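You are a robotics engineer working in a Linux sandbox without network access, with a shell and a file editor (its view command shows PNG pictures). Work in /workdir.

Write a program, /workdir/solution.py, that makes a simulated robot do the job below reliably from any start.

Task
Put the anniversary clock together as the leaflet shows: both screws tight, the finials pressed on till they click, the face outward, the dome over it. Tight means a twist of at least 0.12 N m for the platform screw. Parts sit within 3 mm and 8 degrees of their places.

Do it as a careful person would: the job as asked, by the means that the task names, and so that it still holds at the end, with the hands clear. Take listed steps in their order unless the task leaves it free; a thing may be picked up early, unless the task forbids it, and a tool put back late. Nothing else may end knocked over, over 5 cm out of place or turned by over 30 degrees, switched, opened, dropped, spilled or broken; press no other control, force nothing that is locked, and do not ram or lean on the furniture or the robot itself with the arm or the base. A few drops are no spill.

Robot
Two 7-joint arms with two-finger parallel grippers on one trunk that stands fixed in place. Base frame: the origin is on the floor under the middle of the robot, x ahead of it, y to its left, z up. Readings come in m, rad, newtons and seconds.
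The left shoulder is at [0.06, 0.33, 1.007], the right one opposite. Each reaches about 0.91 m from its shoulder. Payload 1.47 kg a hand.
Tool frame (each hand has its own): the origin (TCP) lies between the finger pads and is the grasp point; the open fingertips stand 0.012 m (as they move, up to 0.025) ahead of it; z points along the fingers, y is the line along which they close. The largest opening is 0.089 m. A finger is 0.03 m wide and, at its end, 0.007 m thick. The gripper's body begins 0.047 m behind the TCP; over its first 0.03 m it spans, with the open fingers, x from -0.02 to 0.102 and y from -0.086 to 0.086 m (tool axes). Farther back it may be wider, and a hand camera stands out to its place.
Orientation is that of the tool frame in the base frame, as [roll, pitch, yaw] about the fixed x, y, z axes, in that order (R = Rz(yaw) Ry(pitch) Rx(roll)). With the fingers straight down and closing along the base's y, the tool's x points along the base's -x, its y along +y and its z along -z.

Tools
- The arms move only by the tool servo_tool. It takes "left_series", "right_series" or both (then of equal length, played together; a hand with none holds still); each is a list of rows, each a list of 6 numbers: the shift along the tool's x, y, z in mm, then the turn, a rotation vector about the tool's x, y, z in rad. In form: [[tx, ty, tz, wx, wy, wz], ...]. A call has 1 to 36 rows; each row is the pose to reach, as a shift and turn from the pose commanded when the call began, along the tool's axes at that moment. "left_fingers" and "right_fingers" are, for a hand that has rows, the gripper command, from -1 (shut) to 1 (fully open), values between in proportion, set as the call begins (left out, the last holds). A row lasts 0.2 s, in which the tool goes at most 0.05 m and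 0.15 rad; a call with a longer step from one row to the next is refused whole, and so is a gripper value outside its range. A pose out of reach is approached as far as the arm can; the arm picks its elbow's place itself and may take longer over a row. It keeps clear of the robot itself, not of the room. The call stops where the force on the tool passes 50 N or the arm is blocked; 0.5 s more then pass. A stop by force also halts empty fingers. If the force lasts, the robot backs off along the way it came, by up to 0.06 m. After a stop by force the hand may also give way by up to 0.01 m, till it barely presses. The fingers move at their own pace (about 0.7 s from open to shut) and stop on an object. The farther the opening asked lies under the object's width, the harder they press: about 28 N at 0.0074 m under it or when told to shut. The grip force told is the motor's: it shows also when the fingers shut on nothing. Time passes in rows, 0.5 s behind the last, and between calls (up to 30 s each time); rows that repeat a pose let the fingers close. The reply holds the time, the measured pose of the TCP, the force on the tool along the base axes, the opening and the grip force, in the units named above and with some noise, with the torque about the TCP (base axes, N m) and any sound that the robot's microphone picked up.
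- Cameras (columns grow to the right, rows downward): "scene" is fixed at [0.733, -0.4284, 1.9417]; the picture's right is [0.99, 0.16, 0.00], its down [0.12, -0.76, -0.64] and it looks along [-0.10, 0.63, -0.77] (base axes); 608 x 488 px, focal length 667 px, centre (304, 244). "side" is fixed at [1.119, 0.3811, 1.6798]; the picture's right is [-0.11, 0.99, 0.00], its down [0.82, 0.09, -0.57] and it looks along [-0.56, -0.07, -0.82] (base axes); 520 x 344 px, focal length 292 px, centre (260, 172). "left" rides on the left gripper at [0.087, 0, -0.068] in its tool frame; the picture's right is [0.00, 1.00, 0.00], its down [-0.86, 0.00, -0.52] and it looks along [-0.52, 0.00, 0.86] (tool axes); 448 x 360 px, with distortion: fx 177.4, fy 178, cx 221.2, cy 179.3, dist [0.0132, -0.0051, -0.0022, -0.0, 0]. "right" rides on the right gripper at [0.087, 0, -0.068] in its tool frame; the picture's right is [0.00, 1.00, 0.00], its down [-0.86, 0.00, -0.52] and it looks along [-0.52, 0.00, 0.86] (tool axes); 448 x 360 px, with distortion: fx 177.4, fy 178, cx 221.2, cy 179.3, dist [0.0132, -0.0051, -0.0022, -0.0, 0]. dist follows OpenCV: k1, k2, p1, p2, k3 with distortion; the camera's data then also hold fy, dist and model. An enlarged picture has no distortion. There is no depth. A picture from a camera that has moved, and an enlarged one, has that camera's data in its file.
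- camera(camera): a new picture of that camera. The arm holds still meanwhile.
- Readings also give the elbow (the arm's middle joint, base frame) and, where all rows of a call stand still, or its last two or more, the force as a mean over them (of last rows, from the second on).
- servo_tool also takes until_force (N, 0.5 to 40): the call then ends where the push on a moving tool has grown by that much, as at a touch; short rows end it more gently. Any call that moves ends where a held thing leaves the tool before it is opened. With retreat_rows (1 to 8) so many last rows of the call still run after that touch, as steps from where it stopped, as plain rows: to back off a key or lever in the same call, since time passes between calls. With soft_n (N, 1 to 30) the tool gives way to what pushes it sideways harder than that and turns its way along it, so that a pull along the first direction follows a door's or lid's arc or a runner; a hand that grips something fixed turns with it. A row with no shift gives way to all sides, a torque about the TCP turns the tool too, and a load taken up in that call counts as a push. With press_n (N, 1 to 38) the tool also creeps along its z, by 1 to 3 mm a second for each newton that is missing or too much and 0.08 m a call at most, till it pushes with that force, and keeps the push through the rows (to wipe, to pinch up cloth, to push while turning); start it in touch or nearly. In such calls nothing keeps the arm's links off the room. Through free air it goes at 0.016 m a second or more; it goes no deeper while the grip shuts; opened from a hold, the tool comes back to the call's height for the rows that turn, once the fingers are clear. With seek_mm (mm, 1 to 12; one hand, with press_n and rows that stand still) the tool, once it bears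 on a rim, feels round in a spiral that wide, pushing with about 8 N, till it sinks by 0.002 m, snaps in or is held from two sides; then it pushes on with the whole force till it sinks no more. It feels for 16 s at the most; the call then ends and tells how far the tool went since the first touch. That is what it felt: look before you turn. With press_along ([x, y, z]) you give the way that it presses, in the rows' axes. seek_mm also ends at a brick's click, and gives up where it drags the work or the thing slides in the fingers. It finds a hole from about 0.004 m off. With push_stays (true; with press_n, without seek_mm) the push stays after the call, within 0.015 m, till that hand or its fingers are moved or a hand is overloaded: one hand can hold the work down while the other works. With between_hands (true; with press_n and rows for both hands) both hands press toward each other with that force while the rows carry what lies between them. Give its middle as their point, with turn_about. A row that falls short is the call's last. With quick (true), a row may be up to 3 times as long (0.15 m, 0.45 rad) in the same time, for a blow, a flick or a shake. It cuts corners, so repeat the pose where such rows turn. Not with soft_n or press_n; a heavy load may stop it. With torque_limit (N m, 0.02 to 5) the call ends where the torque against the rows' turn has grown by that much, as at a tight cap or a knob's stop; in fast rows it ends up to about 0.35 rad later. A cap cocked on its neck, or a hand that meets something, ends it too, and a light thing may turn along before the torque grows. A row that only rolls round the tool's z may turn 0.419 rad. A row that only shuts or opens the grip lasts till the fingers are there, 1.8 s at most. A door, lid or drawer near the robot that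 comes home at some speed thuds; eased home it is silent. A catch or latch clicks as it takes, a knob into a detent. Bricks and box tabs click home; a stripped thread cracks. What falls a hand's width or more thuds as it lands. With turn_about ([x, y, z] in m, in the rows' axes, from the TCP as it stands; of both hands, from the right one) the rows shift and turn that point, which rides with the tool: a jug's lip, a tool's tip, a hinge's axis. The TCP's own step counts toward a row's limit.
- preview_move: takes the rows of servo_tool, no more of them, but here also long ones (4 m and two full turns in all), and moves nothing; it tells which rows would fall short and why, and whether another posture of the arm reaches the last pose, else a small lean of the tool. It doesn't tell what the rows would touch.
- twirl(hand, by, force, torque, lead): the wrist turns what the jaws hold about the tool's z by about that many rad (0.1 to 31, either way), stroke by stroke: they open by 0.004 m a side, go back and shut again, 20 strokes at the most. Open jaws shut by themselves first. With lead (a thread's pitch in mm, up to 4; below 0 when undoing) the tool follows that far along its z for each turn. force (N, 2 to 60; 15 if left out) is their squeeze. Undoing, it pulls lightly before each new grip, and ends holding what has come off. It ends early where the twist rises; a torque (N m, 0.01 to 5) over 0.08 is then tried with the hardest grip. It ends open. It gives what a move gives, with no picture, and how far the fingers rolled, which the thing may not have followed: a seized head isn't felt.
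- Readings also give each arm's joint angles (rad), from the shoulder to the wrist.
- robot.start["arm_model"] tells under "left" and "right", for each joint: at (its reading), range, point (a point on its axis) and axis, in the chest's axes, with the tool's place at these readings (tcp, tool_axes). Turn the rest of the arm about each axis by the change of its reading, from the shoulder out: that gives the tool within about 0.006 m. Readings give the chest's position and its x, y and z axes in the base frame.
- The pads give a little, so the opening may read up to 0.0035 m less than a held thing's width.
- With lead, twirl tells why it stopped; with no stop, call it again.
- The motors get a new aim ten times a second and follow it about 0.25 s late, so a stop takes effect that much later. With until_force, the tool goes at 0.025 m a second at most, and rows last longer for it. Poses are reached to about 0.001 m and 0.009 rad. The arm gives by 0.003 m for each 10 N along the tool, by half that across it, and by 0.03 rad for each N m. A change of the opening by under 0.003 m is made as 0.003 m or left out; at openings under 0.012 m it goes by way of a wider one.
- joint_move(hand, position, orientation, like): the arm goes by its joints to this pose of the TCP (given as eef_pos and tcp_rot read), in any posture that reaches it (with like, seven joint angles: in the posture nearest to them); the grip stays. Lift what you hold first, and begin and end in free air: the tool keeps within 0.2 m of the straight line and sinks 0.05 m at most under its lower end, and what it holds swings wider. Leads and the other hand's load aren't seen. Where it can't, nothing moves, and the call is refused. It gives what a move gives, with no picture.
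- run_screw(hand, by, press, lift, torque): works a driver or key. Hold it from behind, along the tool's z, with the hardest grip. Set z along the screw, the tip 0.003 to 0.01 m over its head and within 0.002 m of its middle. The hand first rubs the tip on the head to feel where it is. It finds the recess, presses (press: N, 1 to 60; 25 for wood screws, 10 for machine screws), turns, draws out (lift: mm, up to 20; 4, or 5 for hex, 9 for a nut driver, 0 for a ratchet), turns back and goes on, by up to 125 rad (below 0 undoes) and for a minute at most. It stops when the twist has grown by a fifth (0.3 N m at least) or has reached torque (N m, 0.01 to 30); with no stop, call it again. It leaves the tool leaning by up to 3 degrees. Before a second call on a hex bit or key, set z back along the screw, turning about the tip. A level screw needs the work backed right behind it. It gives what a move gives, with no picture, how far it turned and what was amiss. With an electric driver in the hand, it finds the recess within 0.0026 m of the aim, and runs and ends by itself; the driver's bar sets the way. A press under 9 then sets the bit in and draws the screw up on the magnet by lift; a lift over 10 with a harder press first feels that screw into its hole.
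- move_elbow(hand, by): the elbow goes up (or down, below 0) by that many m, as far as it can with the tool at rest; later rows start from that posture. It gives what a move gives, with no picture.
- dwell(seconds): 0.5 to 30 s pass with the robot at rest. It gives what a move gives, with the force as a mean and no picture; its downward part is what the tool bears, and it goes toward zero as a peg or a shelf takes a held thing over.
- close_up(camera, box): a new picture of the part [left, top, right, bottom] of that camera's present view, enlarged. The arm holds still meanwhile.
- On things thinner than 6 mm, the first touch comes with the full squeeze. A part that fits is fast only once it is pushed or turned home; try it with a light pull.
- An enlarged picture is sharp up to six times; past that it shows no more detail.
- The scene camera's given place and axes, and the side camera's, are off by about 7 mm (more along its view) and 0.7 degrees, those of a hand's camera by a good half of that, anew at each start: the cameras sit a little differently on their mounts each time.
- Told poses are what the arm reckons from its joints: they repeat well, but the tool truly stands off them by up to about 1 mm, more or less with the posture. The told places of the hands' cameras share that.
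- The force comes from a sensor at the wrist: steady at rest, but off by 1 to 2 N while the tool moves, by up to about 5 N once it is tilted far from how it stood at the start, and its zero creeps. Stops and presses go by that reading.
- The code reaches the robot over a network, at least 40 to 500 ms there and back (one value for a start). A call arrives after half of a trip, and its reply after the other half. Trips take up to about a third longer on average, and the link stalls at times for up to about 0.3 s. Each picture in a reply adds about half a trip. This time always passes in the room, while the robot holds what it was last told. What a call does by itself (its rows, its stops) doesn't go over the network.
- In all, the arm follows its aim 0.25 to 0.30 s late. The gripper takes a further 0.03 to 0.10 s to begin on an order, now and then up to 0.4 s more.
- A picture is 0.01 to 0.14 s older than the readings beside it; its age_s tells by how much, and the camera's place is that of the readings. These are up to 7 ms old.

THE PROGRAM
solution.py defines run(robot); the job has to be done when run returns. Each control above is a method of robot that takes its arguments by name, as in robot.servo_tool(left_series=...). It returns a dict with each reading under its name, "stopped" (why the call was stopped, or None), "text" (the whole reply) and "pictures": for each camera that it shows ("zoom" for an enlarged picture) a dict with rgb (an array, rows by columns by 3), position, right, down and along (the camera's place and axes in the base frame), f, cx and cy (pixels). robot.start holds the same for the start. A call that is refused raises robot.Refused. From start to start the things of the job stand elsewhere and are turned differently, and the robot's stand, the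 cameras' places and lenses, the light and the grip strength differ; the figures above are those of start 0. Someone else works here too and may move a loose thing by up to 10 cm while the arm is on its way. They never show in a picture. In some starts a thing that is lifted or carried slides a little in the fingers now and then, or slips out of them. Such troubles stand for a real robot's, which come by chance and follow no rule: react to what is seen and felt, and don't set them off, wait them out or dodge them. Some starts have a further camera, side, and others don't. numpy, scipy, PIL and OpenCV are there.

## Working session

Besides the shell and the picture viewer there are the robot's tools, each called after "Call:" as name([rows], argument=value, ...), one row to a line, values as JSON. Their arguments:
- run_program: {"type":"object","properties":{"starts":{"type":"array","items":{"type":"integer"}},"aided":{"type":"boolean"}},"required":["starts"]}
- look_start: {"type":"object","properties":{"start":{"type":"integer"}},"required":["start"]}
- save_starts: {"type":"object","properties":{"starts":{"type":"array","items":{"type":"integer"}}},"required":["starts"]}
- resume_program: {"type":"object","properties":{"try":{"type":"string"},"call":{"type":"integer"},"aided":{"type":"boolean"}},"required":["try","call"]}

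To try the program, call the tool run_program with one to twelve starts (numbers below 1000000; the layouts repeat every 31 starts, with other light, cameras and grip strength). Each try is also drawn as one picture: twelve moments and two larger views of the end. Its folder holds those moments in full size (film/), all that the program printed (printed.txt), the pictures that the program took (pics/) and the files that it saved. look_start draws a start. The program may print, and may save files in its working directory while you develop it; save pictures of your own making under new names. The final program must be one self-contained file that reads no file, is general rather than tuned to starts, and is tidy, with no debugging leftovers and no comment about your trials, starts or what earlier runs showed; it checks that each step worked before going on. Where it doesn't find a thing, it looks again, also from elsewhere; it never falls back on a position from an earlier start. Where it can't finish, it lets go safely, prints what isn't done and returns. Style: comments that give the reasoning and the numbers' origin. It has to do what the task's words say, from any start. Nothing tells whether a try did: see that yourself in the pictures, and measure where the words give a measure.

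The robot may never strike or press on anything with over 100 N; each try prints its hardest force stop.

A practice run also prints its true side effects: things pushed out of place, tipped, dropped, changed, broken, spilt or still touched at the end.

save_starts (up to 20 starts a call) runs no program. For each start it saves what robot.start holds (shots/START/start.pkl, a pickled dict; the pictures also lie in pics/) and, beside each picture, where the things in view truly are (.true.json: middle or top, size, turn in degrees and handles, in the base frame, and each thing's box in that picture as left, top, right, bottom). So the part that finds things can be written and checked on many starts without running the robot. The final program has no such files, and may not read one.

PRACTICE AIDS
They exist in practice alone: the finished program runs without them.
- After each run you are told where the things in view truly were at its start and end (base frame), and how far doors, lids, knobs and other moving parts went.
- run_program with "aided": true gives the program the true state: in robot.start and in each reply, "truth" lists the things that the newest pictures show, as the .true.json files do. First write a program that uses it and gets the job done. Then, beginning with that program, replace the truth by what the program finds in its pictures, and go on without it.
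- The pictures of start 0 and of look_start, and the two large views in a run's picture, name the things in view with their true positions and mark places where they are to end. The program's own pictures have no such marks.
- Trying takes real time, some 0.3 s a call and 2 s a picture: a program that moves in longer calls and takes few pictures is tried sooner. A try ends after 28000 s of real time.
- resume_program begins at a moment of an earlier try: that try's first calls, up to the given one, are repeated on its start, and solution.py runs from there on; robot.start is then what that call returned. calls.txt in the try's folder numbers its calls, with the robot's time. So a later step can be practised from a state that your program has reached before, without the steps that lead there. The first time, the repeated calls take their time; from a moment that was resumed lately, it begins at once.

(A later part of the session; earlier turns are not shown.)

```bash
cd /workdir; sed -n 150,198p src/c_models.py; cat /tmp/c1.py; cat dev/off.py; grep -n "def wrist" -A12 src/e_arm.py
```

```text
    """
    h, tip = opening / 2 / MM, fingertip(opening if gap is None else gap) / MM
    inner = h if gap is None else gap / 2 / MM
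    return np.array([
        [(-FINGER_HALF, inner, tip - 41), (FINGER_HALF, h + 7, tip)],
        [(-8, inner, tip - 41), (8, h + 14, tip - 8.7)],
        [(-15, inner, tip - 70), (15, h + 20, tip - 39)],
        [(-14, h + 20, tip - 75), (14, h + 36, tip - 50)],
        [(-9, h + 36, -100), (9, h + 53, tip - 60)],
        [(-28, -54, -100), (34, 54, -47)],          # body
        [(-42, -54, -290), (42, 54, -100)],         # body and wrist
        [(-59, -19, -125), (-28, 19, -80)],         # connector
        [(66, -26, -78), (105, 26, -55)],           # camera
        [(66, -26, -102), (118, 26, -72)],
        [(34, -14, -130), (90, 14, -85)]]) * MM     # its bracket


# What one hand has to leave to the other; the robot stops by itself before their bodies meet.
HAND = Solid([block(16, 60, (-47, 25)), block((-75, 135), 105, (-150, -40)), block(75, 75, (-320, -150))], spacing=15 * MM)


def box_gaps(points, T, boxes, rounded=0):
    """The least distance of the points from each box and its mirror image in y; the boxes' frame has the pose T.

    The first so many boxes have a finger's round corners.
    """
    own = np.float32(T[:3, :3].T) @ np.float32(points.T) - np.float32(T[:3, 3] @ T[:3, :3])[:, None]
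    own[1] = np.abs(own[1])
    low, high = np.float32(boxes.transpose(1, 2, 0)[..., None])
    own = own[:, ((own > low.min(1) - 0.025) & (own < high.max(1) + 0.025)).all(0)]
    over = np.maximum(low - own[:, None], own[:, None] - high)
    if rounded:
        r = FINGER_CORNER * MM
        x, z = over[0, :rounded] + r, over[2, :rounded] + r
        over[0, :rounded] = np.hypot(np.maximum(x, 0), np.maximum(z, 0)) + np.minimum(np.maximum(x, z), 0) - r
        over[2, :rounded] = -1
    return (np.sqrt((np.maximum(over, 0) ** 2).sum(0)) + np.minimum(over.max(0), 0)).min(1, initial=0.025)


def hand_corners(boxes):
    """The points of the hand that could touch a flat top first."""
    (_, inner, _), (half, outer, tip) = boxes[0]
    r = FINGER_CORNER * MM
    tips = [(s * (half - r + r * np.cos(a)), y, tip - r + r * np.sin(a))
            for s in SIDES for y in (inner, outer) for a in np.linspace(0, np.pi / 2, 5)]
    points = np.vstack([tips] + [list(itertools.product(*box.T)) for box in boxes[1:]])
    return np.vstack([points, points * [1, -1, 1]])


exec(open('/workdir/dev/off.py').read())
QL=pk('/workdir/runs/061_start32/q.pkl')
for n,f in ((436,'n0435'),(544,'n0542'),(664,'n0662'),(779,'n0778'),(893,'n0892'),(1125,'n1123')):
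    j=offline('/workdir/runs/061_start32/%s_lastlook_pillar0.pkl'%f,1); arm=j.arms[0]
    e=[q for q in QL if q[0]==n][0]; pos,rot,q,el=e[5]
    T=shift(*pos); T[:3,:3]=Rotation.from_euler('xyz',rot).as_matrix()
    _,pts,ax=arm.chain(np.array(q)); clock=np.vstack([apply(t.pose,t.solid.cloud) for t in j.world.parts if t.host or t is j.base])
    w=arm.wrist(T); seg=w+np.outer(np.linspace(0,1,30),np.array(el)-w)
    d=lengths(clock[:,None]-seg); i,k=np.unravel_index(d.argmin(),d.shape)
    print(n,'base',(j.base.pose[:3,3]*1000).round(),'gaps clock',(box_gaps(clock,T,hand_boxes(.072),1)*1000).round(),'wrist',(w*1000).round(),'forearm gap %.0f at %d'%(d.min()*1000,k),'pt in tool',(apply(inv(T),clock[i])*1000).round(),'wrist in tool',(apply(inv(T),w)*1000).round())
    L=j.world.scenery[0]; print('    leaflet gaps',(box_gaps(apply(L.pose,L.solid.cloud),T,hand_boxes(.072),1)*1000).round())
print((apply(inv(T),pts)*1000).round())
OFFLINE=1
exec(open('/workdir/dev/tools.py').read()); load(); exec(open('/workdir/dev/dbg.py').read().replace('def overlay','def overlay2').replace('overlay(v','overlay2(v'))
class FakeRobot:
    """goes wherever it is told; no contacts"""
    Refused=RuntimeError
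    def __init__(s,start=1,reply=None):
        s.start=pk('/workdir/shots/%d/start.pkl'%start); s.start.update(reply or {}); s.n=0; s.r={k:v for k,v in s.start.items() if k!='pictures'}; s.r['stopped']=None; s.rows=0
    def pose(s,h):
        T=shift(*s.r[h+'_eef_pos']); T[:3,:3]=Rotation.from_euler('xyz',s.r[h+'_tcp_rot']).as_matrix(); return T
    def servo_tool(s,**a):
        s.n+=1; s.r=dict(s.r)
        for h in HANDS:
            if h+'_series' in a:
                rows=np.array(a[h+'_series']); assert 1<=len(rows)<=36; s.rows+=len(rows); P=[np.eye(4)]+[from_row(r*[MM,MM,MM,1,1,1]) for r in rows]
                for A,B in zip(P,P[1:]): d=to_row(inv(A)@B); assert norm(d[:3])<.05 and norm(d[3:])<.15,d
                T=s.pose(h)@P[-1]; s.r[h+'_eef_pos']=T[:3,3]; s.r[h+'_tcp_rot']=Rotation.from_matrix(T[:3,:3]).as_euler('xyz')
                arm=s.arms[HANDS.index(h)]; q=np.array(s.r[h+'_joint angles']); T0=T@inv(P[-1])
                for X in P[1:]:
                    q=arm.solve(T0@X,q); assert q is not None,'row out of reach'
                s.r[h+'_joint angles']=q; s.r[h+'_elbow']=arm.chain(q)[1][3]
                if h+'_fingers' in a: s.r[h+'_gripper_width']=.0445*(1+a[h+'_fingers'])
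        return s.r
    def joint_move(s,hand,position,orientation,like):
        s.n+=1; s.r=dict(s.r); s.r.update({hand+'_eef_pos':position,hand+'_tcp_rot':orientation,hand+'_joint angles':like,hand+'_elbow':s.arms[HANDS.index(hand)].chain(np.array(like))[1][3]}); return s.r
def offline(f=None,start=1,cls=None):
    s=None
    if f: s=pk(glob.glob(f)[0]) if isinstance(f,str) else f; s=s.get('world',s)
    j=(cls or Dev)(FakeRobot(start,s and s['reply']))
    j.robot.arms=j.arms
    if s: j.restore(s); j.restored=False
    return j
def saved_view(j,f):
    d=pk(f); v=loadview(f,j.arms[HANDS.index(d['arm'])].eye); v.hidden_by=[(fingers(d['w']),v.tool)]; return v
68:    def wrist(self, T):
69-        z = T[..., :3, 2]
70-        hub = T[..., :3, 3] - 0.247 * z
71-        aside = hub - self.shoulder
72-        aside = aside - z * (aside * z).sum(-1, keepdims=True)
73-        return hub - 0.076 * aside / np.maximum(lengths(aside), 1e-6)[..., None]
74-
75-    def neutral_x(self, position, z):
76-        """Where the tool's x points with the last joint at zero: away from the shoulder, swung along with z."""
77-        out = (position - 0.247 * z - self.shoulder) * [1, 1, 0]
78-        out = out / lengths(out)[..., None]
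79-        return out - (z - UP) * ((out * z).sum(-1) / np.maximum(1 - z[..., 2], 1e-6))[..., None]
80-
```

```bash
cd /workdir; sed -n 420,799p src/i_job.py
```

```text
        offs = [self.sight_mark(arm, seat) for seat in seats]
        if any(off is None for off in offs):
            raise Trouble(f"the {seats[0].kind.name}'s place is not where it was")
        across = (self.goal(seats[-1]) - self.goal(seats[0]))[:3, 3]
        yaw = np.cross(across, offs[-1] - offs[0])[2] / (2 * ROD * MM) ** 2
        self.world.shift_with_load(self.base, shift(*np.mean(offs, axis=0)) @ self.base.pose @ turn(z=yaw))

    def straight_over(self, point):
        """The handiest arm and pose for fingers that point down at a place on the clock, and close across the rods' line."""
        def cost(arm, T):
            return (arm.strain(raised(T, 0.04), 1) + norm(arm.pose[:3, 3] - point)
                    + 9 * any(arm.posture(raised(T, height)) is None for height in (0.02, 0.06)))

        return min(((arm, frame(point, -UP, s * self.base.pose[:3, 0])) for arm in self.arms for s in SIDES),
                   key=lambda pair: cost(*pair))

    def sight_rods(self):
        """With an empty hand right over the clock, both rods show between the fingers."""
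        arm, T = self.straight_over(apply(self.base.pose, [0, 0, ROD_TOP * MM]))
        self.travel(arm, raised(T, 0.04), opening=FULL_OPENING)
        self.measure_host(arm, self.screws[0])
        self.aim_at(arm, self.screws)

    def line_up(self, arm, goal):
        """Come straight down to a pose. The joints stick by up to 0.7 mm, but hardly sideways after such a move."""
        thing, pose = arm.held
        ends = apply(pose, [(s * ROD * MM * (thing.solid is PLATFORM), 0, 0) for s in SIDES])
        for patience in (0.25, 0.3, 0.35, 0.45, 0.6):
            self.move(arm, raised(goal, 0.008), goal, step=0.008)
            off = apply(arm.pose, ends) - apply(goal, ends)
            self.note("line up", off[0] * 1000)
            if lengths(off[:, :2]).max() < patience * MM:
                break

    def insert(self, arm, seat):
        thing, name, spin = arm.held[0], seat.kind.name, inv(raised(self.goal(seat), seat.release)) @ arm.plan.put

        def tool(height):
            return shift(*nudge[:2], height) @ self.goal(seat) @ spin @ inv(arm.held[1])

        nudge = np.zeros(3)
        self.travel(arm, tool(seat.clear + 0.025), tool(seat.clear + 0.012))
        self.link.sounds = ""
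        if name == "dome":    # lower down, it hides the base
            self.in_hand(arm)
            self.measure_host(arm, seat)
            self.line_up(arm, tool(seat.clear + 0.003))
            self.move(arm, tool(seat.entry + 0.012), step=5 * MM, until_force=5)
        # Holes and pins have about 0.6 mm of play; after two misses, places that far aside are tried all round.
        for nudge in [nudge, nudge] + [0.7 * MM * level(k * np.pi / 3) for k in (0, 3, 1, 4, 2, 5)]:
            self.in_hand(arm)
            if name != "dome":
                self.measure_host(arm, seat)
            if name in ("screw", "finial"):
                self.aim_at(arm, [seat])
            self.line_up(arm, tool(seat.entry + 0.003))
            self.feel_hold(arm)
            if (self.stand if name == "screw" else self.lower)(arm, seat, tool):
                break
            self.move(arm, raised(arm.aim, seat.entry + 0.012 - self.short_by(arm, tool)), step=0.008)
        else:
            self.move(arm, tool(seat.clear + 0.025), step=0.015)
            raise Trouble(f"the {name} does not go onto its place")
        self.let_go(arm)
        if name == "dome":
            self.centre_dome(arm, self.goal(seat) @ spin)
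        thing.pose, thing.host, seat.thing = self.goal(seat) @ spin, self.host(seat), thing
        seat.snug = name == "finial" and self.link.clicked
        if name not in ("screw", "dome"):
            self.confirm(arm, seat)

    def centre_dome(self, arm, goal):
        """The dome has 3.8 mm of play round the plinth. Once it stands, its knob shows well how far it is off."""
        for patience in (1.2, 1.5, 2.0, 2.5):
            view = self.snap(arm, apply(goal, KNOB.middle), 0.025)
            pose, share = fit(KNOB, goal, [view], belief([0.003, 0.003, 2e-4, 1e-4, 1e-4, 1e-3]), reach=4 * MM)
            self.note("knob", Thing(KNOB, goal), pose, [view], share, (pose - goal)[:3, 3] * 1000)
            if share < 0.4:
                break
            if norm((pose - goal)[:2, 3]) < patience * MM:
                return
            self.move(arm, backed(pose @ arm.plan.grip.pose, 0.012), step=0.008)
            self.grasp(arm.plan, pose)
            self.line_up(arm, raised(goal @ inv(arm.held[1]), 0.003))
            arm.go(raised(goal @ inv(arm.held[1]), -0.003), step=MM, until_force=4)
            self.let_go(arm)
        raise Trouble("the dome does not stand in its place")

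    @staticmethod
    def short_by(arm, tool):
        return arm.pose[2, 3] - tool(0)[2, 3]

    def lower(self, arm, seat, tool):
        """Down onto the seat: gently, then firmly enough for a chamfer to guide the part, then feeling round.

        A part that is well on its pin or in its socket counts as put on: let go, it finds its own way down,
        while lifting it again would pull out what it is stuck on.
        """
        well_on, touched, unloaded = max(seat.entry - 0.004, 1.5 * MM) + seat.catch, False, arm.reading("force")[2]
        for force in (4, 9):
            poses = [arm.aim]
            for height, step in ((seat.entry - 0.004, 1.2 * MM), (0.002, 5 * MM), (-0.004 - 0.0003 * force, MM)):
                if height < self.short_by(arm, tool) - MM:
                    poses += between(poses[-1], tool(height), step)
            touched = bool(arm.play(poses[1:], until_force=force)) or touched
            self.note("lowered", touched, (arm.pose[:3, 3] - tool(0)[:3, 3]) * 1000, arm.reading("force"))
            # After a touch the arm gives way a little, so a seated part reads up to 1.5 mm high.
            if self.short_by(arm, tool) < min(well_on, 2.2 * MM + seat.catch):
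                return touched
            if seat.kind.name == "platform":    # a firm push on one end would only tilt it between the pads
                return self.swirl(arm, seat, tool, unloaded)
        if self.short_by(arm, tool) > well_on:
            why = arm.play([arm.aim] * 2, press_n=8, seek_mm=2, press_along=[float(v) for v in -arm.pose[2, :3]])
            self.note("sought", why, (arm.pose[:3, 3] - tool(0)[:3, 3]) * 1000, arm.reading("force"))
        # Farther aside than the seek goes, it has slid down beside its pin.
        return self.short_by(arm, tool) < well_on and norm((arm.pose - tool(0))[:2, 3]) < 3 * MM

    def swirl(self, arm, seat, tool, unloaded):
        """The platform has to meet both rods at once. Under a light push it is led round and turned to and fro."""
        seated = max(seat.entry / 2, self.short_by(arm, tool) - 0.85 * seat.entry)
        for radius in (0.6, 1.0, 1.4, 1.0):
            middle = raised(tool(0) @ arm.held[1], self.short_by(arm, tool))
            poses = [shift(*radius * MM * level(way)) @ middle @ turn(z=0.014 * radius * np.sin(2.5 * way)) @ inv(arm.held[1])
                     for way in np.linspace(0, 4 * np.pi, 24)]
            arm.play(poses, press_n=max(unloaded + 3, 1), press_along=[float(v) for v in -arm.pose[2, :3]])
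            self.note("swirled", radius, (arm.pose[:3, 3] - tool(0)[:3, 3]) * 1000, arm.reading("force"), unloaded)
            if self.short_by(arm, tool) < seated:
                return True
        return False

    def press_home(self, seat):
        """Press on the finial's point with the end of a finger, harder and harder, till it clicks."""
        point = np.array([0, 0, FINIAL.high[2]])
        grips = [Grip(shift(*point) @ turn(y=np.pi + lean) @ shift(0, s * FINGER_END, -fingertip(0)), point, 0, 8 * abs(lean))
                 for lean in (0, 0.1, -0.1, 0.2, -0.2) for s in SIDES]
        plan = cheapest(best_plan(None, Stances(arm, self.room(arm, [seat.thing]), grips, self.goal(seat) @ ROUND, 0.012, 0))
                        for arm in self.arms)
        if not plan.arm:
            raise Trouble("no hand reaches the finial")
        arm, spin = plan.arm, inv(self.goal(seat)) @ plan.put

        def tool(height):
            return raised(self.goal(seat) @ spin @ plan.grip.pose, height)

        self.travel(arm, tool(0.02), tool(0.012), opening=0)
        self.measure_host(arm, seat)
        self.move(arm, tool(0.012), tool(0.008), step=0.004)
        self.link.sounds = ""
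        arm.go(tool(-0.003), step=MM, until_force=2)
        self.note("touched", plan.cost, (arm.pose[:3, 3] - tool(0)[:3, 3]) * 1000, arm.reading("force"), arm.opening)
        # Under load the arm gives sideways too, which would cock the finial on its pin; so each step steers back.
        end, pushed = apply(inv(plan.grip.pose), point), np.zeros(3)
        first = apply(arm.pose, end)
        for k in range(1, 30):
            drift = apply(arm.pose, end) - first
            if self.link.clicked or arm.reading("force")[2] > 43 or norm(drift) > 4 * MM:
                break
            step = np.r_[pushed[:2] / (k + 1) - drift[:2], -0.7 * MM]
            arm.nudge(step)
            pushed += step
            self.note("pressed", pushed * 1000, (apply(arm.pose, end) - first) * 1000, arm.reading("force"))
        arm.nudge(0.002 * UP - pushed)
        self.move(arm, raised(arm.aim, 0.025), step=0.008)
        seat.snug = self.link.clicked
        self.confirm(arm, seat)

    def confirm(self, arm, seat):
        """See that the part has come to sit in its place; if not, it counts as loose again."""
        thing, views = seat.thing, []
        for prior in (belief([0.001, 0.001, 0.001, 0.02, 0.02, 0.03]), FREE, FREE):
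            views.append(self.look(arm, thing.middle, thing.solid.radius, views) if views
                         else self.snap(arm, thing.middle, thing.solid.radius + 0.008))
            pose, share = self.refit(thing, views, prior, 2 * MM)
            off = norm(apply(pose, thing.solid.middle) - thing.middle - seat.catch * (not seat.snug) * UP)
            tilt = angle(pose[:3, 2], thing.pose[:3, 2])
            self.note("confirm", thing, pose, views[-1:], share, to_row(inv(thing.pose) @ pose) * 1000)
            if share > 0.4 and off < 2.2 * MM and (tilt < 0.06 or thing.solid is WEIGHT) and (
                    thing.solid is not PLATFORM or all(self.sight_mark(arm, screw) is not None for screw in self.screws)):
                return
        thing.pose, thing.host, seat.thing = pose, None, None
        if share < 0.4:
            raise Trouble(f"the {seat.kind.name} has not stayed in its place")

    # ------------------------------------------------------------ the screws

    def stand(self, arm, seat, tool):
        """Stand the screw in the mouth of its rod; it goes in by a millimetre or so, and must then be turned."""
        touched = arm.go(tool(-0.001), step=0.8 * MM, until_force=3)
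        self.note("stood", bool(touched), (arm.pose[:3, 3] - tool(0)[:3, 3]) * 1000, arm.reading("force"))
        return touched and self.short_by(arm, tool) < SHANK * MM + 1.2 * MM

    def run_down(self, seat):
        """Turn the screw with the fingertips till its flange meets the platform."""
        arm, T = self.straight_over(apply(self.goal(seat), [0, 0, SHANK * MM]))

        def tool(height, opening):
            return raised(T, height + fingertip(opening))

        # The head's straight flank is only 2 mm high, so the tips first feel for the platform beside it.
        self.travel(arm, tool(0.03, 0.018), tool(0.012, 0.018), opening=0.018)
        self.move(arm, tool(0.004, 0.018), step=0.004)
        why = arm.go(tool(-0.003, 0.018), step=0.8 * MM, until_force=2)
        floor = (arm.pose[:3, 3] - tool(0, arm.opening)[:3, 3])[2]
        self.note("platform at", bool(why), floor * 1000, arm.opening, arm.reading("force"))
        self.move(arm, tool(floor + 0.01, 0.009), tool(floor + 0.0034, 0.009), step=0.004)
        arm.grip(0)
        self.note("head", arm.opening, (arm.pose[:3, 3] - tool(floor, arm.opening)[:3, 3]) * 1000, arm.reading("force"))
        if abs(arm.opening - 0.009) > 1.5 * MM:
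            seat.thing.host = seat.thing = None
            raise Trouble("the screw does not stand in its hole")
        # Tips that are too low ride up on the flange, but too high ones slip over the head; so each turn starts low.
        for turns, height in enumerate(np.maximum(2.9 - 0.8 * np.arange(8), 0.2) * MM):
            arm.grip(0.015)
            self.move(arm, shift(*(tool(floor + height, 0.009) - arm.aim)[:3, 3]) @ arm.aim)
            why = arm.use("twirl", hand=arm.name, by=2 * np.pi, lead=0.8, force=20, torque=0.05)
            self.note("twirled", why, arm.opening, (arm.pose[:3, 3] - tool(floor, 0.009)[:3, 3]) * 1000, arm.twist(arm.pose))
            seat.snug = "twist" in (why or "") and turns > 1    # it takes about four; an early stop is only a snag
            if seat.snug:
                break
        arm.grip(0.018)
        self.move(arm, raised(arm.aim, 0.01), raised(arm.aim, 0.04), step=0.015)

    def tighten(self):
        plan = self.take(self.loose(KINDS["screwdriver"]), lambda arms, things: self.driver_plan(arms, things[0]))
        loose = [seat for seat in self.screws if not seat.tight]
        for seat, start in zip(loose, plan.poses[-len(loose):]):
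            self.drive(plan.arm, seat, start)
        self.put_back(plan.arm)

    def stowed(self):
        home = self.world.boards[1].pose @ self.cradle
        return any(norm(driver.middle - apply(home, driver.solid.middle)) < 0.015
                   and angle(driver.pose[:3, 2], home[:3, 2]) < 0.25 for driver in self.loose(KINDS["screwdriver"]))

    def stow(self):
        plan = self.take(self.loose(KINDS["screwdriver"]), lambda arms, things: self.stowing_plan(arms, things[0]))
        self.set_down(plan.arm, plan.put)

    @staticmethod
    def load_on_tip(arm):
        """Force and torque at the driver's tip in the tool's axes, in which the sensor's bias stays the same."""
        force, torque = (arm.reading(key) @ arm.pose[:3, :3] for key in ("force", "ft_torque"))
        return np.r_[force, torque - np.cross(arm.held[1][:3, 3], force)]

    def feel_length(self, arm, seat, tool):
        """One camera doesn't tell how far the tip stands out; a touch on the platform beside the screw does."""
        beside = shift(*0.35 * (self.base.pose - self.goal(seat))[:2, 3]) @ tool((SHANK * MM - SCREW.high[2]))
        self.move(arm, raised(beside, 0.016), raised(beside, 0.007), step=0.008)
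        unloaded = arm.reading("force")[2]
        if not arm.go(raised(beside, -0.007), step=MM, until_force=2):
            raise Trouble("the driver's tip does not meet the platform")
        arm.play([arm.aim] * 6, press_n=max(unloaded + 3, 1), press_along=[float(v) for v in -arm.pose[2, :3]])
        longer = (arm.pose - beside)[2, 3]
        self.note("length", longer * 1000, arm.reading("force"), unloaded)
        arm.held = arm.held[0], arm.held[1] @ shift(z=-longer)
        self.move(arm, raised(arm.aim, 0.016), step=0.006)

    def drive(self, arm, seat, start):
        spin = inv(raised(self.goal(seat), 0.006)) @ start

        def tool(height):
            return raised(self.goal(seat) @ spin @ inv(arm.held[1]), SCREW.high[2] + height)

        self.travel(arm, tool(0.03), tool(0.012))
        self.sight_blade(arm)
        self.measure_host(arm, seat)
        self.feel_length(arm, seat, tool)
        for strokes in range(10):    # one will do, unless the fingers have left the screw a turn or two short
            if strokes:    # the last one may have dragged the clock a little
                self.move(arm, tool(0.012))
                self.measure_host(arm, seat)
            for _ in range(2):
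                self.move(arm, tool(0.012))
                self.sight_blade(arm)
            self.aim_at(arm, [seat])
            self.line_up(arm, tool(0.003))
            self.link.call("dwell", seconds=1)
            zero = self.load_on_tip(arm)
            arm.go(tool(-0.006), step=MM, until_force=3)
            seat.tight = self.stroke(arm, apply(self.goal(seat), [0, 0, SCREW.high[2]]), zero)
            self.move(arm, raised(arm.aim, 0.006), raised(arm.aim, 0.016), step=0.004)
            if seat.tight:
                return
        raise Trouble("the screw does not get tight")

    def stroke(self, arm, head, zero):
        """Press the tip on the head and turn. Within a quarter turn its wings drop in; then the twist must rise."""
        tip, axis = arm.held[1][:3, 3], arm.held[1][:3, 2]
        unloaded, steps, twist, turned = (arm.pose[:3, :3] @ zero[:3])[2], [], 0.0, 0.0

        def bear(press, step=0.0, aside=0.0):
            """Under load the arm gives sideways, which would swing the driver between the pads; so each step steers back."""
            steps.append(aside - 0.8 * (apply(arm.pose, tip) - head) * [1, 1, 0])
            row = np.r_[steps[-1] @ arm.pose[:3, :3] / MM, -step * axis]
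            arm.use("servo_tool", **{f"{arm.name}_series": [(row * k / 3).tolist() for k in (1, 2, 3)]},
                    press_n=max(unloaded + press, 1), press_along=(-axis).tolist(), turn_about=tip.tolist(), push_stays=True)
            self.note("stroke", (apply(arm.pose, tip) - head) * 1000, self.load_on_tip(arm)[:3] - zero[:3], (self.load_on_tip(arm) - zero)[3:] @ axis)

        def on_head():
            off = apply(arm.pose, tip) - head
            return norm(off[:2]) < 3.5 * MM and off[2] > -6 * MM

        for press in (3, 6, 9):
            if on_head():
                bear(press)
        while twist < TIGHT and on_head() and turned < (Strokes.STEPS - 0.5) * 2 * np.pi / len(ROUND):
            step = 0.13 if twist < 0.12 else 0.07
            bear(9, step)
            twist, turned = (self.load_on_tip(arm) - zero)[3:] @ axis, turned + step
        # The steering is undone along with the load, or the tip would drag the clock aside as it comes out.
        tight, steered = twist >= TIGHT and on_head(), sum(steps)
        for press in (6, 3, 1):
            bear(press, aside=-steered / 4)
        return tight


class Job(Fitter):
    TRIES = 9    # for each step; a part may need three carries even when nothing goes wrong

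    def undone(self):
        """What is still to do, in the leaflet's order: (words, action)."""
        for name, like in itertools.groupby(self.seats, lambda seat: seat.kind.name):
            like = list(like)
            free = [seat for seat in like if not seat.thing]
            for number, seat in enumerate(like, 1):
                if seat.thing and not seat.snug and name == "screw":
                    yield f"run down screw {number}", functools.partial(self.run_down, seat)
                if seat.thing and not seat.snug and name == "finial":
                    yield f"press finial {number} home", functools.partial(self.press_home, seat)
            if free:
                yield f"fit the {name} ({len(free)} to go)", functools.partial(self.bring, free)
            if name == "screw" and not all(screw.tight for screw in self.screws):
                yield "tighten the screws", self.tighten
        if self.cradle is not None and not self.stowed():
            yield "put the screwdriver back", self.stow

    def work(self):
        """After any trouble the hands are freed and the table is surveyed anew; if it goes on, from other sides."""
        tries, troubles = collections.Counter(), 0
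        for words, action in iter(lambda: next(self.undone(), None), None):
            tries[words] += 1
            if tries[words] > self.TRIES:
                return
            self.note("step", words)
            self.latest = None
            try:
                if not self.world:
                    self.glance()
                if any(arm.held for arm in self.arms):
                    raise Trouble("a hand is not free")
                if not self.surveyed:
                    self.survey(afresh=troubles > 1)
                    self.surveyed = True
                action()
                troubles = 0
            except Trouble as trouble:
                print(f"While trying to {words}: {trouble}.")
                troubles, self.surveyed = troubles + 1, False
                if (isinstance(trouble, Stuck) or troubles > 1) and self.latest:    # next time, rather with another lean of the hand
                    for grip in self.latest.thing.kind.grips:
                        grip.cost += 0.7 * (angle(grip.pose[:3, 2], self.latest.grip.pose[:3, 2]) < 0.1)
                if self.world:
                    self.free_hands()

    def finish(self):
        if self.world:
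            self.free_hands()
            for arm in self.arms:
                with contextlib.suppress(Trouble):
                    self.park(arm)
        left = [words for words, _ in self.undone()]
        print("Not done: " + "; ".join(left) + "." if left else "The clock is put together.")


def run(robot):
    job = Job(robot)
    try:
        job.work()
    finally:
        job.finish()
```

```bash
cd /workdir; grep -n "    def \|^class " src/h_hands.py; sed -n '/def pick/,/def hand_over/p' src/h_hands.py
```

```text
3:class Hands:
4:    def __init__(self, robot):
12:    def room(self, arm, but=(), extra=None):
16:    def other(self, arm):
19:    def move(self, arm, *stations, **options):
24:    def cross_over(self, arm, goal, *then, opening=None, gaps=(0.012, 0.004)):
38:    def park(self, arm):
42:    def travel(self, arm, goal, *then, opening=None):
52:    def enlarged(self, arm, centre, half):
67:    def view(self, arm, picture):
72:    def snap(self, arm, point, radius):
79:    def panorama(self, arm):
92:    def vantage(self, arm, point, radius, earlier, barred, distance=None, slant=0.6, bearings=(0, -0.35), facing=UP):
130:    def take_post(self, arm, point, radius, earlier, **wishes):
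138:    def look(self, arm, point, radius, earlier=(), **wishes):
142:    def refit(self, thing, views, prior=FREE, reach=3 * MM, pose=None):
157:    def pick(self, plan, views):
176:    def grasp(self, plan, pose):
200:    def meeting(self, giver, plan):
226:    def hand_over(self, giver):
243:    def sight_offer(self, plan, pose):
259:    def put_back(self, arm, look=True):
265:    def resting_belief(pose):
268:    def pads(self, arm):
273:    def feel_hold(arm):
280:    def in_hand(self, arm):
303:    def sight_blade(self, arm):
320:    def let_go(self, arm):
326:    def set_down(self, arm, pose, look=True):
327:        def tool(height):
342:    def note(self, *what):
351:class Scout(Hands):
352:    def __init__(self, robot):
357:    def glance(self):
370:    def settle_in(self):
382:    def nearer_arm(self, point):
385:    def sight_fingers(self, arm, opening):
392:    def overview(self, afresh):
407:    def measure_boards(self, views):
427:    def set_table(self, height, boards):
432:    def sight_base(self, base):
451:    def adopt_base(self, base):
467:    def follow_base(self, pose, noise):
473:    def survey(self, afresh=False):
490:    def take_stock(self, views):
518:    def enter(self, search, finds):
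523:    def missing(self):
527:    def find_small_parts(self, search, screws):
545:    def credit(self, thing):
549:    def loose(self, kind):
552:    def examine(self, arm, thing):
568:    def spots_near(self, thing, views):
576:    def likeliest_pose(self, thing, views):
578:        def merit(fitted):
    def pick(self, plan, views):
        arm, grip, thing = plan.arm, plan.grip, plan.thing
        spin = inv(thing.pose) @ plan.taken
        self.travel(arm, backed(plan.taken @ grip.pose, 0.04),
                    backed(plan.taken @ grip.pose, 0.022), opening=grip.width + plan.spare + 0.01)
        # A last look, for someone may have moved it meanwhile.
        view = self.snap(arm, thing.middle, thing.solid.radius + 0.008)
        pose, share = self.refit(thing, views + [view], self.resting_belief(thing.pose))
        _, there = self.refit(thing, [view], belief([3e-4] * 3 + [0.02] * 3), MM, pose)
        self.note("last look", thing, pose, [view], share, there)
        if there < (0.2 if thing.solid is SCREW else 0.3):    # steel has faint edges on the grey table
            thing.share = 0.0
            raise Trouble(f"the {thing.kind.name} is no longer where it was")
        thing.pose = pose
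        goal = pose @ spin @ grip.pose
        self.move(arm, backed(goal, 0.02), backed(goal, 0.012), opening=grip.width + plan.spare, step=0.008)
        self.grasp(plan, pose @ spin)
        self.move(arm, backed(arm.aim, 0.012), backed(arm.aim, 0.04), step=0.012)

    def grasp(self, plan, pose):
        """The last stretch to a part that has this pose, and the grip."""
        arm, grip, thing, goal = plan.arm, plan.grip, plan.thing, pose @ plan.grip.pose
        grip.cost += 0.7    # unless it works now, another grip is tried next
        thing.share = 0.0
        if arm.go(goal, step=2 * MM, until_force=4) and norm(arm.pose[:3, 3] - goal[:3, 3]) > 2 * MM:
            raise Trouble(f"the fingers met something on their way to the {thing.kind.name}")
        arm.grip(0 if grip.rough else max(grip.width - 0.008, 0))
        self.note("grip", thing.kind.name, grip.width, arm.opening, to_row(inv(goal) @ arm.pose) * 1000)
        # A bulky part that is only to be moved may as well be held askew.
        askew = (2 * MM < arm.opening - grip.width < 8 * MM and thing.kind.name in ("movement", "face", "platform")
                 and not plan.seat)
        if grip.rough or askew:
            grip = plan.grip = Grip(grip.pose, grip.point, max(arm.opening, 4 * MM), grip.cost, rough=True)
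        if abs(arm.opening - grip.width) > (4.5 if thing.solid is SCREWDRIVER else 2) * MM:    # its handle isn't round
            raise Trouble(f"the fingers closed to {arm.opening / MM:.1f} mm on the {thing.kind.name}")
        grip.cost -= 0.7
        # The pads centre the part and square it up; only its place and lean in their plane stay as they were.
        at_point = inv(grip.pose) @ shift(*grip.point)
        at_point[:3, :3] = np.eye(3)
        error = to_row(inv(at_point) @ inv(arm.pose) @ goal @ at_point) * [1, 0, 1, 0, 1, 0]
        arm.gripped = at_point @ from_row(error) @ inv(at_point) @ inv(grip.pose)
        arm.held, arm.plan, arm.width = (thing, arm.gripped), plan, arm.opening

    def meeting(self, giver, plan):
        """A pose of the held part that suits both hands, and its spin in the taking one.

        It lies low, off the clock and well inside the table's edge, so that little would come of it if the part fell.
        """
        taker, room, options = plan.arm, self.room(giver, extra=()), []
        driver, rim = plan.thing.solid is SCREWDRIVER, ConvexHull(self.world.top).equations
        turns = np.concatenate([frame([0, 0, 0], np.sin(tilt) * level(s * bearing) + np.cos(tilt) * UP, UP) @ ROUND
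                                for tilt in ((0.6, 0.8, 1.0) if driver else (0.8, 1.0, 1.2, 1.4))
                                for bearing in (1.6, 2.0, 2.4) for s in SIDES])
        for *place, height in itertools.product((0.46, 0.54, 0.62, 0.68, 0.74), np.arange(-0.12, 0.29, 0.08), (0.14, 0.2, 0.26, 0.34)):
            poses, inside = shift(*place, self.world.table + height) @ turns, -(rim[:, :2] @ place + rim[:, 2]).max()
            risk = 4 * height + 8 * max(0.18 - inside, 0) + 15 * max(0.15 - norm(place - self.base.middle[:2]), 0)
            for spin in spins(4) if driver else spins(4)[1::2]:    # the driver's handle has four flats
                hands = (giver, poses @ inv(giver.held[1])), (taker, poses @ spin @ plan.grip.pose)
                cost = sum(np.maximum(arm.strain(T), arm.strain(T @ shift(z=-0.08))) + T[:, 2, 2]
                           + np.where(T[:, 1, 2] * arm.shoulder[1] < -0.1, 0, np.inf) for arm, T in hands)
                options += [(cost[k] + risk, poses[k], spin) for k in np.argsort(cost)[:12:3] if np.isfinite(cost[k])]
        for _, pose, spin in sorted(options, key=lambda option: option[0]):
            if all(room.free(arm, T, 0.05) > 0.015 and room.suits(arm, T)
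                   for arm, at in ((giver, pose @ inv(giver.held[1])), (taker, pose @ spin @ plan.grip.pose))
                   for T in (at, at @ shift(z=-0.08))):
                self.note("meeting", pose[:3, 3] * 1000, pose[:3, 2], _)
                return pose, spin
        raise Trouble("no place where the hands can meet")

    def hand_over(self, giver):
```

```bash
cd /workdir; grep -n "Stuck\|NoWay\|\.latest" src/*.py; sed -n 3,50p src/h_hands.py; sed -n 259,341p src/h_hands.py; sed -n 1,20p src/e_arm.py; cat dev/dbg.py | head -120
```

```text
src/e_arm.py:16:class Stuck(Trouble):
src/e_arm.py:20:class NoWay(Stuck):
src/e_arm.py:157:        except NoWay:    # rows lead the hand the same way, if not into the same posture
src/e_arm.py:160:            raise Stuck(f"the {self.name} arm stopped: {why}")
src/e_arm.py:221:            raise NoWay(f"{tool} was refused: {refusal}")
src/h_hands.py:22:            raise Stuck(f"the {arm.name} arm stopped: {why}")
src/h_hands.py:30:            raise NoWay("no free way for the hand")
src/h_hands.py:46:        except NoWay:    # from the rest there may be one
src/h_hands.py:134:            with contextlib.suppress(NoWay):
src/i_job.py:60:        self.latest = None    # the plan being carried out
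src/i_job.py:308:        self.latest = plan
src/i_job.py:764:            self.latest = None
src/i_job.py:778:                if (isinstance(trouble, Stuck) or troubles > 1) and self.latest:    # next time, rather with another lean of the hand
src/i_job.py:779:                    for grip in self.latest.thing.kind.grips:
src/i_job.py:780:                        grip.cost += 0.7 * (angle(grip.pose[:3, 2], self.latest.grip.pose[:3, 2]) < 0.1)
class Hands:
    def __init__(self, robot):
        self.robot, self.link = robot, Link(robot)
        self.arms = [Arm(self.link, name) for name in HANDS]
        self.lens = {name: robot.start["pictures"][name] for name in HANDS}
        self.world, self.surveyed = None, False

    # ------------------------------------------------------------ moving

    def room(self, arm, but=(), extra=None):
        """What is in this arm's way; unless told otherwise, the other hand is taken to be at rest."""
        return Room(self.world, [*but, *(arm.held or ())[:1]], [(HAND, self.other(arm).rest)] if extra is None else extra)

    def other(self, arm):
        return self.arms[arm is self.arms[0]]

    def move(self, arm, *stations, **options):
        why = arm.go(*stations, **options)
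        if why:
            raise Stuck(f"the {arm.name} arm stopped: {why}")

    def cross_over(self, arm, goal, *then, opening=None, gaps=(0.012, 0.004)):
        other = self.other(arm)
        beside = [(HAND, other.pose)] + [(thing.solid, other.pose @ pose) for thing, pose in filter(None, [other.held])]
        room, widest = self.room(arm, extra=beside), max(arm.opening, opening or 0)
        way = next(filter(None, (route(arm, room, goal, widest, gap) for gap in gaps)), None)
        if not way:
            raise NoWay("no free way for the hand")
        up, postures, down = way
        if up:
            self.move(arm, *up)
        for joints in postures:
            arm.swing_to(joints)
        self.move(arm, *down, *then, opening=opening)

    def park(self, arm):
        if norm((arm.pose - arm.rest)[:3, 3]) > 0.02:
            self.cross_over(arm, arm.rest)

    def travel(self, arm, goal, *then, opening=None):
        self.park(self.other(arm))
        try:
            self.cross_over(arm, goal, *then, opening=opening, gaps=[0.012])
        except NoWay:    # from the rest there may be one
            self.park(arm)
            self.cross_over(arm, goal, *then, opening=opening)

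    # ------------------------------------------------------------ pictures
    def put_back(self, arm, look=True):
        if arm.plan.grip in FROM_BEHIND:
            arm = self.hand_over(arm)
        self.set_down(arm, arm.plan.taken, look)

    @staticmethod
    def resting_belief(pose):
        return FLAT if abs(pose[2, 2]) > 0.99999 else FREE

    def pads(self, arm):
        """The tool's axes at the pinched place, in the held part's frame."""
        return inv(arm.gripped) @ shift(*apply(arm.gripped, arm.plan.grip.point))

    @staticmethod
    def feel_hold(arm):
        thing = arm.held[0]
        if arm.opening < max(arm.plan.grip.width - 7 * MM, MM):    # the fingers have closed on nothing
            arm.held = None
        if abs(arm.opening - arm.width) > (4 if thing.solid is SCREWDRIVER else 2.5) * MM or not arm.held:
            raise Trouble(f"the {thing.kind.name} has slipped")

    def in_hand(self, arm):
        """Look at the held part, and allow for any slide in the fingers."""
        if arm.held[0].solid is SCREWDRIVER:
            return self.sight_blade(arm)
        self.feel_hold(arm)
        thing, pose, pads = arm.held[0], arm.gripped, self.pads(arm)
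        view = self.snap(arm, apply(arm.pose @ pose, thing.solid.middle), thing.solid.radius + 0.008)
        held, reach = view.tool @ pose, 1.5 * MM + 0.03 * thing.solid.radius
        sway = 1e-4 if thing.solid is DOME else 0.005    # its faint ring, far down, tells less than the pads do
        seen, share = self.refit(thing, [view], belief([4e-4, 2e-4, 8e-4, sway, 2 * sway, sway], pads), reach, held)
        if share < 0.55:
            # It may have slid down or swung. One view shows little of that, so it has to fit clearly better.
            prior = belief([8e-4, 2e-4, 15e-4, 1.6 * sway, 8 * sway, 1.6 * sway], pads)
            slid = max((self.refit(thing, [view], prior, reach, backed(held @ pads, -drop * MM) @ turn(y=lean) @ inv(pads))
                        for drop in (0, 3, 6, 9) for lean in (0, 24 * sway, -24 * sway)), key=lambda fitted: fitted[1])
            if slid[1] > max(share + 0.18, 0.66):
                seen, share = slid
                arm.gripped = inv(view.tool) @ seen
        if share < 0.25:
            raise Trouble(f"the {thing.kind.name} does not sit in the fingers as it was taken")
        self.note("in hand", thing, seen, [view], share, to_row(inv(pads) @ inv(pose) @ inv(view.tool) @ seen @ pads) * 1000)
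        arm.held = thing, inv(view.tool) @ seen

    def sight_blade(self, arm):
        """The screwdriver may have swung between the pads; its blade shows best by how much."""
        self.feel_hold(arm)
        (driver, before), pads = arm.held, self.pads(arm)
        view = self.snap(arm, apply(arm.pose @ before, BLADE.middle), 0.02)
        prior, held = belief([1e-4, 1e-4, 1e-4, 0.02, 0.04, 0.02], pads), view.tool @ before
        guesses = [held @ pads @ turn(x, y) @ inv(pads) for x in (-0.015, 0.015) for y in np.arange(-0.12, 0.13, 0.03)]
        for solid in (BLADE, BLADE_AND_SHAFT):    # before the robot's own dark stand, only the steel has clear edges
            pose, share = max((fit(solid, T, [view], prior, [(HANDLE, T)], 2 * MM, spacing=3) for T in guesses),
                              key=lambda fitted: fitted[1] - 10 * norm((fitted[0] - held)[:3, 3]))
            if share > 0.55:
                break
        self.note("blade", Thing(BLADE, pose), pose, [view], share, (pose - held)[:3, 3] * 1000)
        if share < 0.38:
            raise Trouble("the driver's blade is not where it should be")
        arm.held = driver, inv(view.tool) @ pose

    def let_go(self, arm):
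        (thing, pose), arm.held = arm.held, None
        thing.pose = arm.pose @ pose
        arm.grip(max(arm.plan.grip.width, arm.opening) + arm.plan.grip.let_go_by)
        self.move(arm, backed(arm.aim, 0.01), backed(arm.aim, 0.04), step=0.015)

    def set_down(self, arm, pose, look=True):
        def tool(height):
            return raised(pose @ inv(arm.held[1]), height)

        self.travel(arm, tool(0.03), tool(0.014))
        if look and not arm.plan.grip.rough:
            self.in_hand(arm)
        self.move(arm, tool(0.012))
        lowest = apply(pose, arm.held[0].solid.points)
        aloft = (lowest[:, 2] - self.world.ground(lowest)).min() > 0.004 and arm.held[0].solid is WEIGHT
        why = arm.go(tool(0 if aloft else -0.003), step=1.5 * MM, until_force=3)
        self.note("set down", bool(why), (arm.pose[:3, 3] - tool(0)[:3, 3]) * 1000)
        self.let_go(arm)
        if arm.plan.grip.rough:    # it may have tipped over
            self.surveyed = False

# ---------------------------------------------------------------- the arms

UPPER_ARM, FOREARM = 0.298, 0.351
ARM_SPAN = 0.636    # shoulder to wrist with the elbow nearly straight (0.649 at the very most)
STRAIGHT_ELBOW = 0.58   # the fourth joint's angle 3 mm short of that
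WRIST_LIMIT = 2.85  # the last joint stops a little short of half a turn to each side
WRIST_BACK = -0.85  # bent farther back than this, joint_move may take another posture, with the elbow swung out low
ELBOW_ASIDE = 0.9   # the third joint's angle up to which the elbow stays well above the table
STICK = 0.3 * MM    # scatter of the tool round its commanded place, as the joints stick


class Trouble(Exception):
    """A step did not work; the caller looks again and tries anew."""


class Stuck(Trouble):
    """The arm did not get where it was to go."""


class NoWay(Stuck):
import pickle, time, traceback
np.set_printoptions(suppress=True, linewidth=200, precision=2)
NAMES={'clock base':'base','pendulum':'pendulum','pendulum weight':'weight','pillar':'pillar','platform':'platform','clock movement':'movement','clock face':'face','clear dome':'dome','platform screw':'screw','finial':'finial','stubby screwdriver':'screwdriver'}
def overlay(view,items,others=()):
    im=view.rgb[:,:,::-1].copy()
    for solid,T in items:
        pl,n,wi,wo=outline(view,solid,T,others,4)
        for p,w in zip(view.project(apply(T,pl)),wi):
            cv2.circle(im,(int(round(p[0]*16)),int(round(p[1]*16))),8,(255,0,255) if w==BRASS else (0,0,255),-1,cv2.LINE_AA,4)
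    return im
LOG=open('log.txt','a') if not globals().get('OFFLINE') else None
def log(*a):
    if LOG: print(*a,file=LOG,flush=True)
    elif globals().get('VERBOSE',1): print(*a)
QL=[]
class Counted:
    def __init__(s,r): s.r=r; s.n=globals().get('CALL0',0); s.start=r.start; s.Refused=r.Refused; s.truth=r.start.get('truth'); s.last=r.start
    def __getattr__(s,k):
        f=getattr(s.r,k)
        def g(**a):
            s.n+=1
            try: out=f(**a)
            except s.Refused as e:
                h=a.get('hand','left'); log('   #%d REFUSED'%s.n,k,e,np.array(a.get('like',0)),'from',s.last[h+'_joint angles'],np.array(a.get('position',0)),'other',s.last[HANDS[h=='left']+'_eef_pos']); raise
            if out.get('truth'): s.truth=out['truth']
            if k=='joint_move':
                h=a['hand']; d=np.array(out[h+'_joint angles'])-a['like']; log('   #%d jm'%s.n,h,'dt %.1f'%(out['t']-s.last['t']),'dq %.2f'%np.abs(np.array(a['like'])-s.last[h+'_joint angles']).max(),'dp %.2f'%norm(np.array(a['position'])-s.last[h+'_eef_pos']),'miss %.2f %.1f'%(norm(d),1000*norm(np.array(a['position'])-out[h+'_eef_pos'])),np.array(a['like']).round(1),out['stopped'] or '',out.get('heard') or '')
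            elif k not in('close_up','servo_tool','camera','dwell'): log('   #%d'%s.n,k,a,'->',{q:v for q,v in out.items() if not q.startswith(('left','right','chest','text','pictures','truth'))})
            elif out.get('heard') or (out.get('stopped') and 'until_force' not in a): log('   #%d'%s.n,k,'heard',out.get('heard'),'stopped',out.get('stopped'))
            if any('out of reach' in q for q in out) or 'blocked' in str(out.get('stopped')):
                h=a.get('hand') or ('left' if 'left_series' in a else 'right')
                log('   #%d SHORT'%s.n,h,'pos',out[h+'_eef_pos'],'rot',out[h+'_tcp_rot'],'q',out[h+'_joint angles'],'elbow',out[h+'_elbow'],'rows',len(a.get(h+'_series',[])),np.round(a.get(h+'_series',[[0]])[-1],2),'from',s.last[h+'_eef_pos'],s.last[h+'_tcp_rot'],s.last[h+'_joint angles'])
            if k in('servo_tool','joint_move','twirl','move_elbow'):
                h=a.get('hand') or ('left' if 'left_series' in a else 'right')
                QL.append((s.n,h,k,a.get(h+'_series'),*[[r[h+'_'+x] for x in('eef_pos','tcp_rot','joint angles','elbow')] for r in(s.last,out)]))
                if len(QL)%20==0: pickle.dump(QL,open('q.pkl','wb'))
            if 'left_eef_pos' in out: s.last=out
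            return out
        return g
class Noting:
    def dump(self,f,v,**k): pickle.dump(dict(rgb=v.rgb,f=v.f,c=v.centre,told=v.told,off=v.eye.offset,red=v.eye.table_red,arm=[x.name for x in self.arms if x.eye is v.eye][0],w=[x.opening for x in self.arms if x.eye is v.eye][0],world=self.state(),**k),open(f+'.pkl','wb'))
    def note(self,tag,*a):
        if tag=='survey':
            for k,v in enumerate(a[0]):
                cv2.imwrite('n%04d_pan%d.jpg'%(self.robot.n,k),overlay(v,[t.placed for t in self.world.things]))
                if globals().get('KEEP'): self.dump('n%04d_pan%d'%(self.robot.n,k),v)
            a=['table %.4f'%self.world.table]+['\n      %s %s t%.0f'%(p.kind.name,(p.middle*1000).round(0),np.degrees(angle(p.pose[:3,2],UP))) for p in self.world.parts if not p.host]
        if tag=='step' and self.base and LOG: self.save(''.join(c for c in a[0].replace('fit the','').replace('to go','') if c.isalnum()))
        if len(a)>=3 and isinstance(a[0],Thing):
            th,T,views=a[:3]; nm=th.kind.name if th.kind else 'bit'
            others=self.world.near(th.middle,th.solid.radius+.06,[th]+[x.held[0] for x in self.arms if x.held]) if th.kind else ()
            for k,v in enumerate(views):
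                f='n%04d_%s_%s%d'%(self.robot.n,tag.replace(' ',''),nm,k)
                cv2.imwrite(f+'.jpg',overlay(v,[(th.solid,T)],others))
                if globals().get('KEEP'): self.dump(f,v,T=T,T0=th.pose,name=nm,held=[(x.held[0].kind.name,x.held[1]) for x in self.arms if x.held])
            a=(nm,(apply(T,th.solid.middle)*1000).round(1),'tilt %.1f'%np.degrees(angle(T[:3,2],UP)))+a[3:]
        log('#%d t=%.0f'%(self.robot.n,self.link.reply['t']),tag,*[round(float(x),4) if isinstance(x,float) else x for x in a])
    def free_hands(self):
        import sys
        if sys.exc_info()[1]: log('TROUBLE',sys.exc_info()[1],[f.name for f in traceback.extract_tb(sys.exc_info()[2])]); self.ntroubles=getattr(self,'ntroubles',0)+1
        super().free_hands()
        if getattr(self,'ntroubles',0)>=globals().get('MAXT',99): self.TRIES=0
    def state(self):
        P=self.world.parts; W=self.world
        return dict(n=self.robot.n,table=W.table,top=W.top,boards=[b.pose for b in W.boards],scenery=[b.pose for b in W.scenery],parts=[(p.kind.name,p.pose,P.index(p.host) if p.host else None) for p in P],
          seats=[(P.index(s.thing) if s.thing else None,s.snug,s.tight) for s in self.seats],cradle=self.cradle,eyes=[(a.eye.offset,a.eye.table_red) for a in self.arms],
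          lens={h:{k:self.lens[h][k] for k in('f','cx','cy')} for h in HANDS},arm_model=self.robot.start['arm_model'],reply={k:v for k,v in self.link.reply.items() if k not in('pictures','text','truth','arm_model')})
    def save(self,name): pickle.dump(self.state(),open('s%04d_%s.pkl'%(self.robot.n,name),'wb'))
    def restore(self,s):
        W=self.world=World(s['table']); W.top=s['top']; W.boards=[Thing(b,T) for b,T in zip((LEFT_BOARD,RIGHT_BOARD),s['boards'])]; W.scenery=[Thing(LEAFLET,T) for T in s['scenery']]
        P=W.parts=[part(n,T) for n,T,h in s['parts']]
        for p,(n,T,h) in zip(P,s['parts']): p.host=None if h is None else P[h]
        for q,(i,a,b) in zip(self.seats,s['seats']): q.thing=None if i is None else P[i]; q.snug,q.tight=a,b
        self.base=next(p for p in P if p.kind.name=='base'); self.cradle=s['cradle']; self.vantages={k:[] for k in range(3)}
        for a,(o,g) in zip(self.arms,s['eyes']): a.eye.offset,a.eye.table_red=o,g
        self.restored=True; self.settle_in()
    def survey(self,afresh=False):
        if getattr(self,'restored',False): self.restored=False
        else: super().survey(afresh)
class Dev(Noting,Job): pass
def begin(cls,robot):
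    r=Counted(robot); s=min(map(pickle.loads,STATE),key=lambda s:sum(norm(np.array(s['reply'][h+'_eef_pos'])-robot.start[h+'_eef_pos']) for h in HANDS)) if 'STATE' in globals() else None
    if s: r.n=globals().get("CALL0",s["n"]); r.start=dict(r.start); r.start['arm_model']=s['arm_model']; r.start['pictures']={h:dict(s['lens'][h],rgb=np.zeros((360,448,3),np.uint8)) for h in HANDS}
    j=cls(r); j.seats=[q for q in j.seats if q.kind.name not in globals().get('SKIP',())]
    if s: j.restore(s)
    return j
def run(robot):
    t0=time.time(); j=begin(Dev,robot)
    try: j.work()
    except Exception: print(traceback.format_exc()[-200:]); log(traceback.format_exc())
    try: j.finish()
    except Exception: log(traceback.format_exc())
    pickle.dump(QL,open('q.pkl','wb')); print('calls',j.robot.n,'t %.0f real %.0f'%(j.link.reply['t'],time.time()-t0))
```

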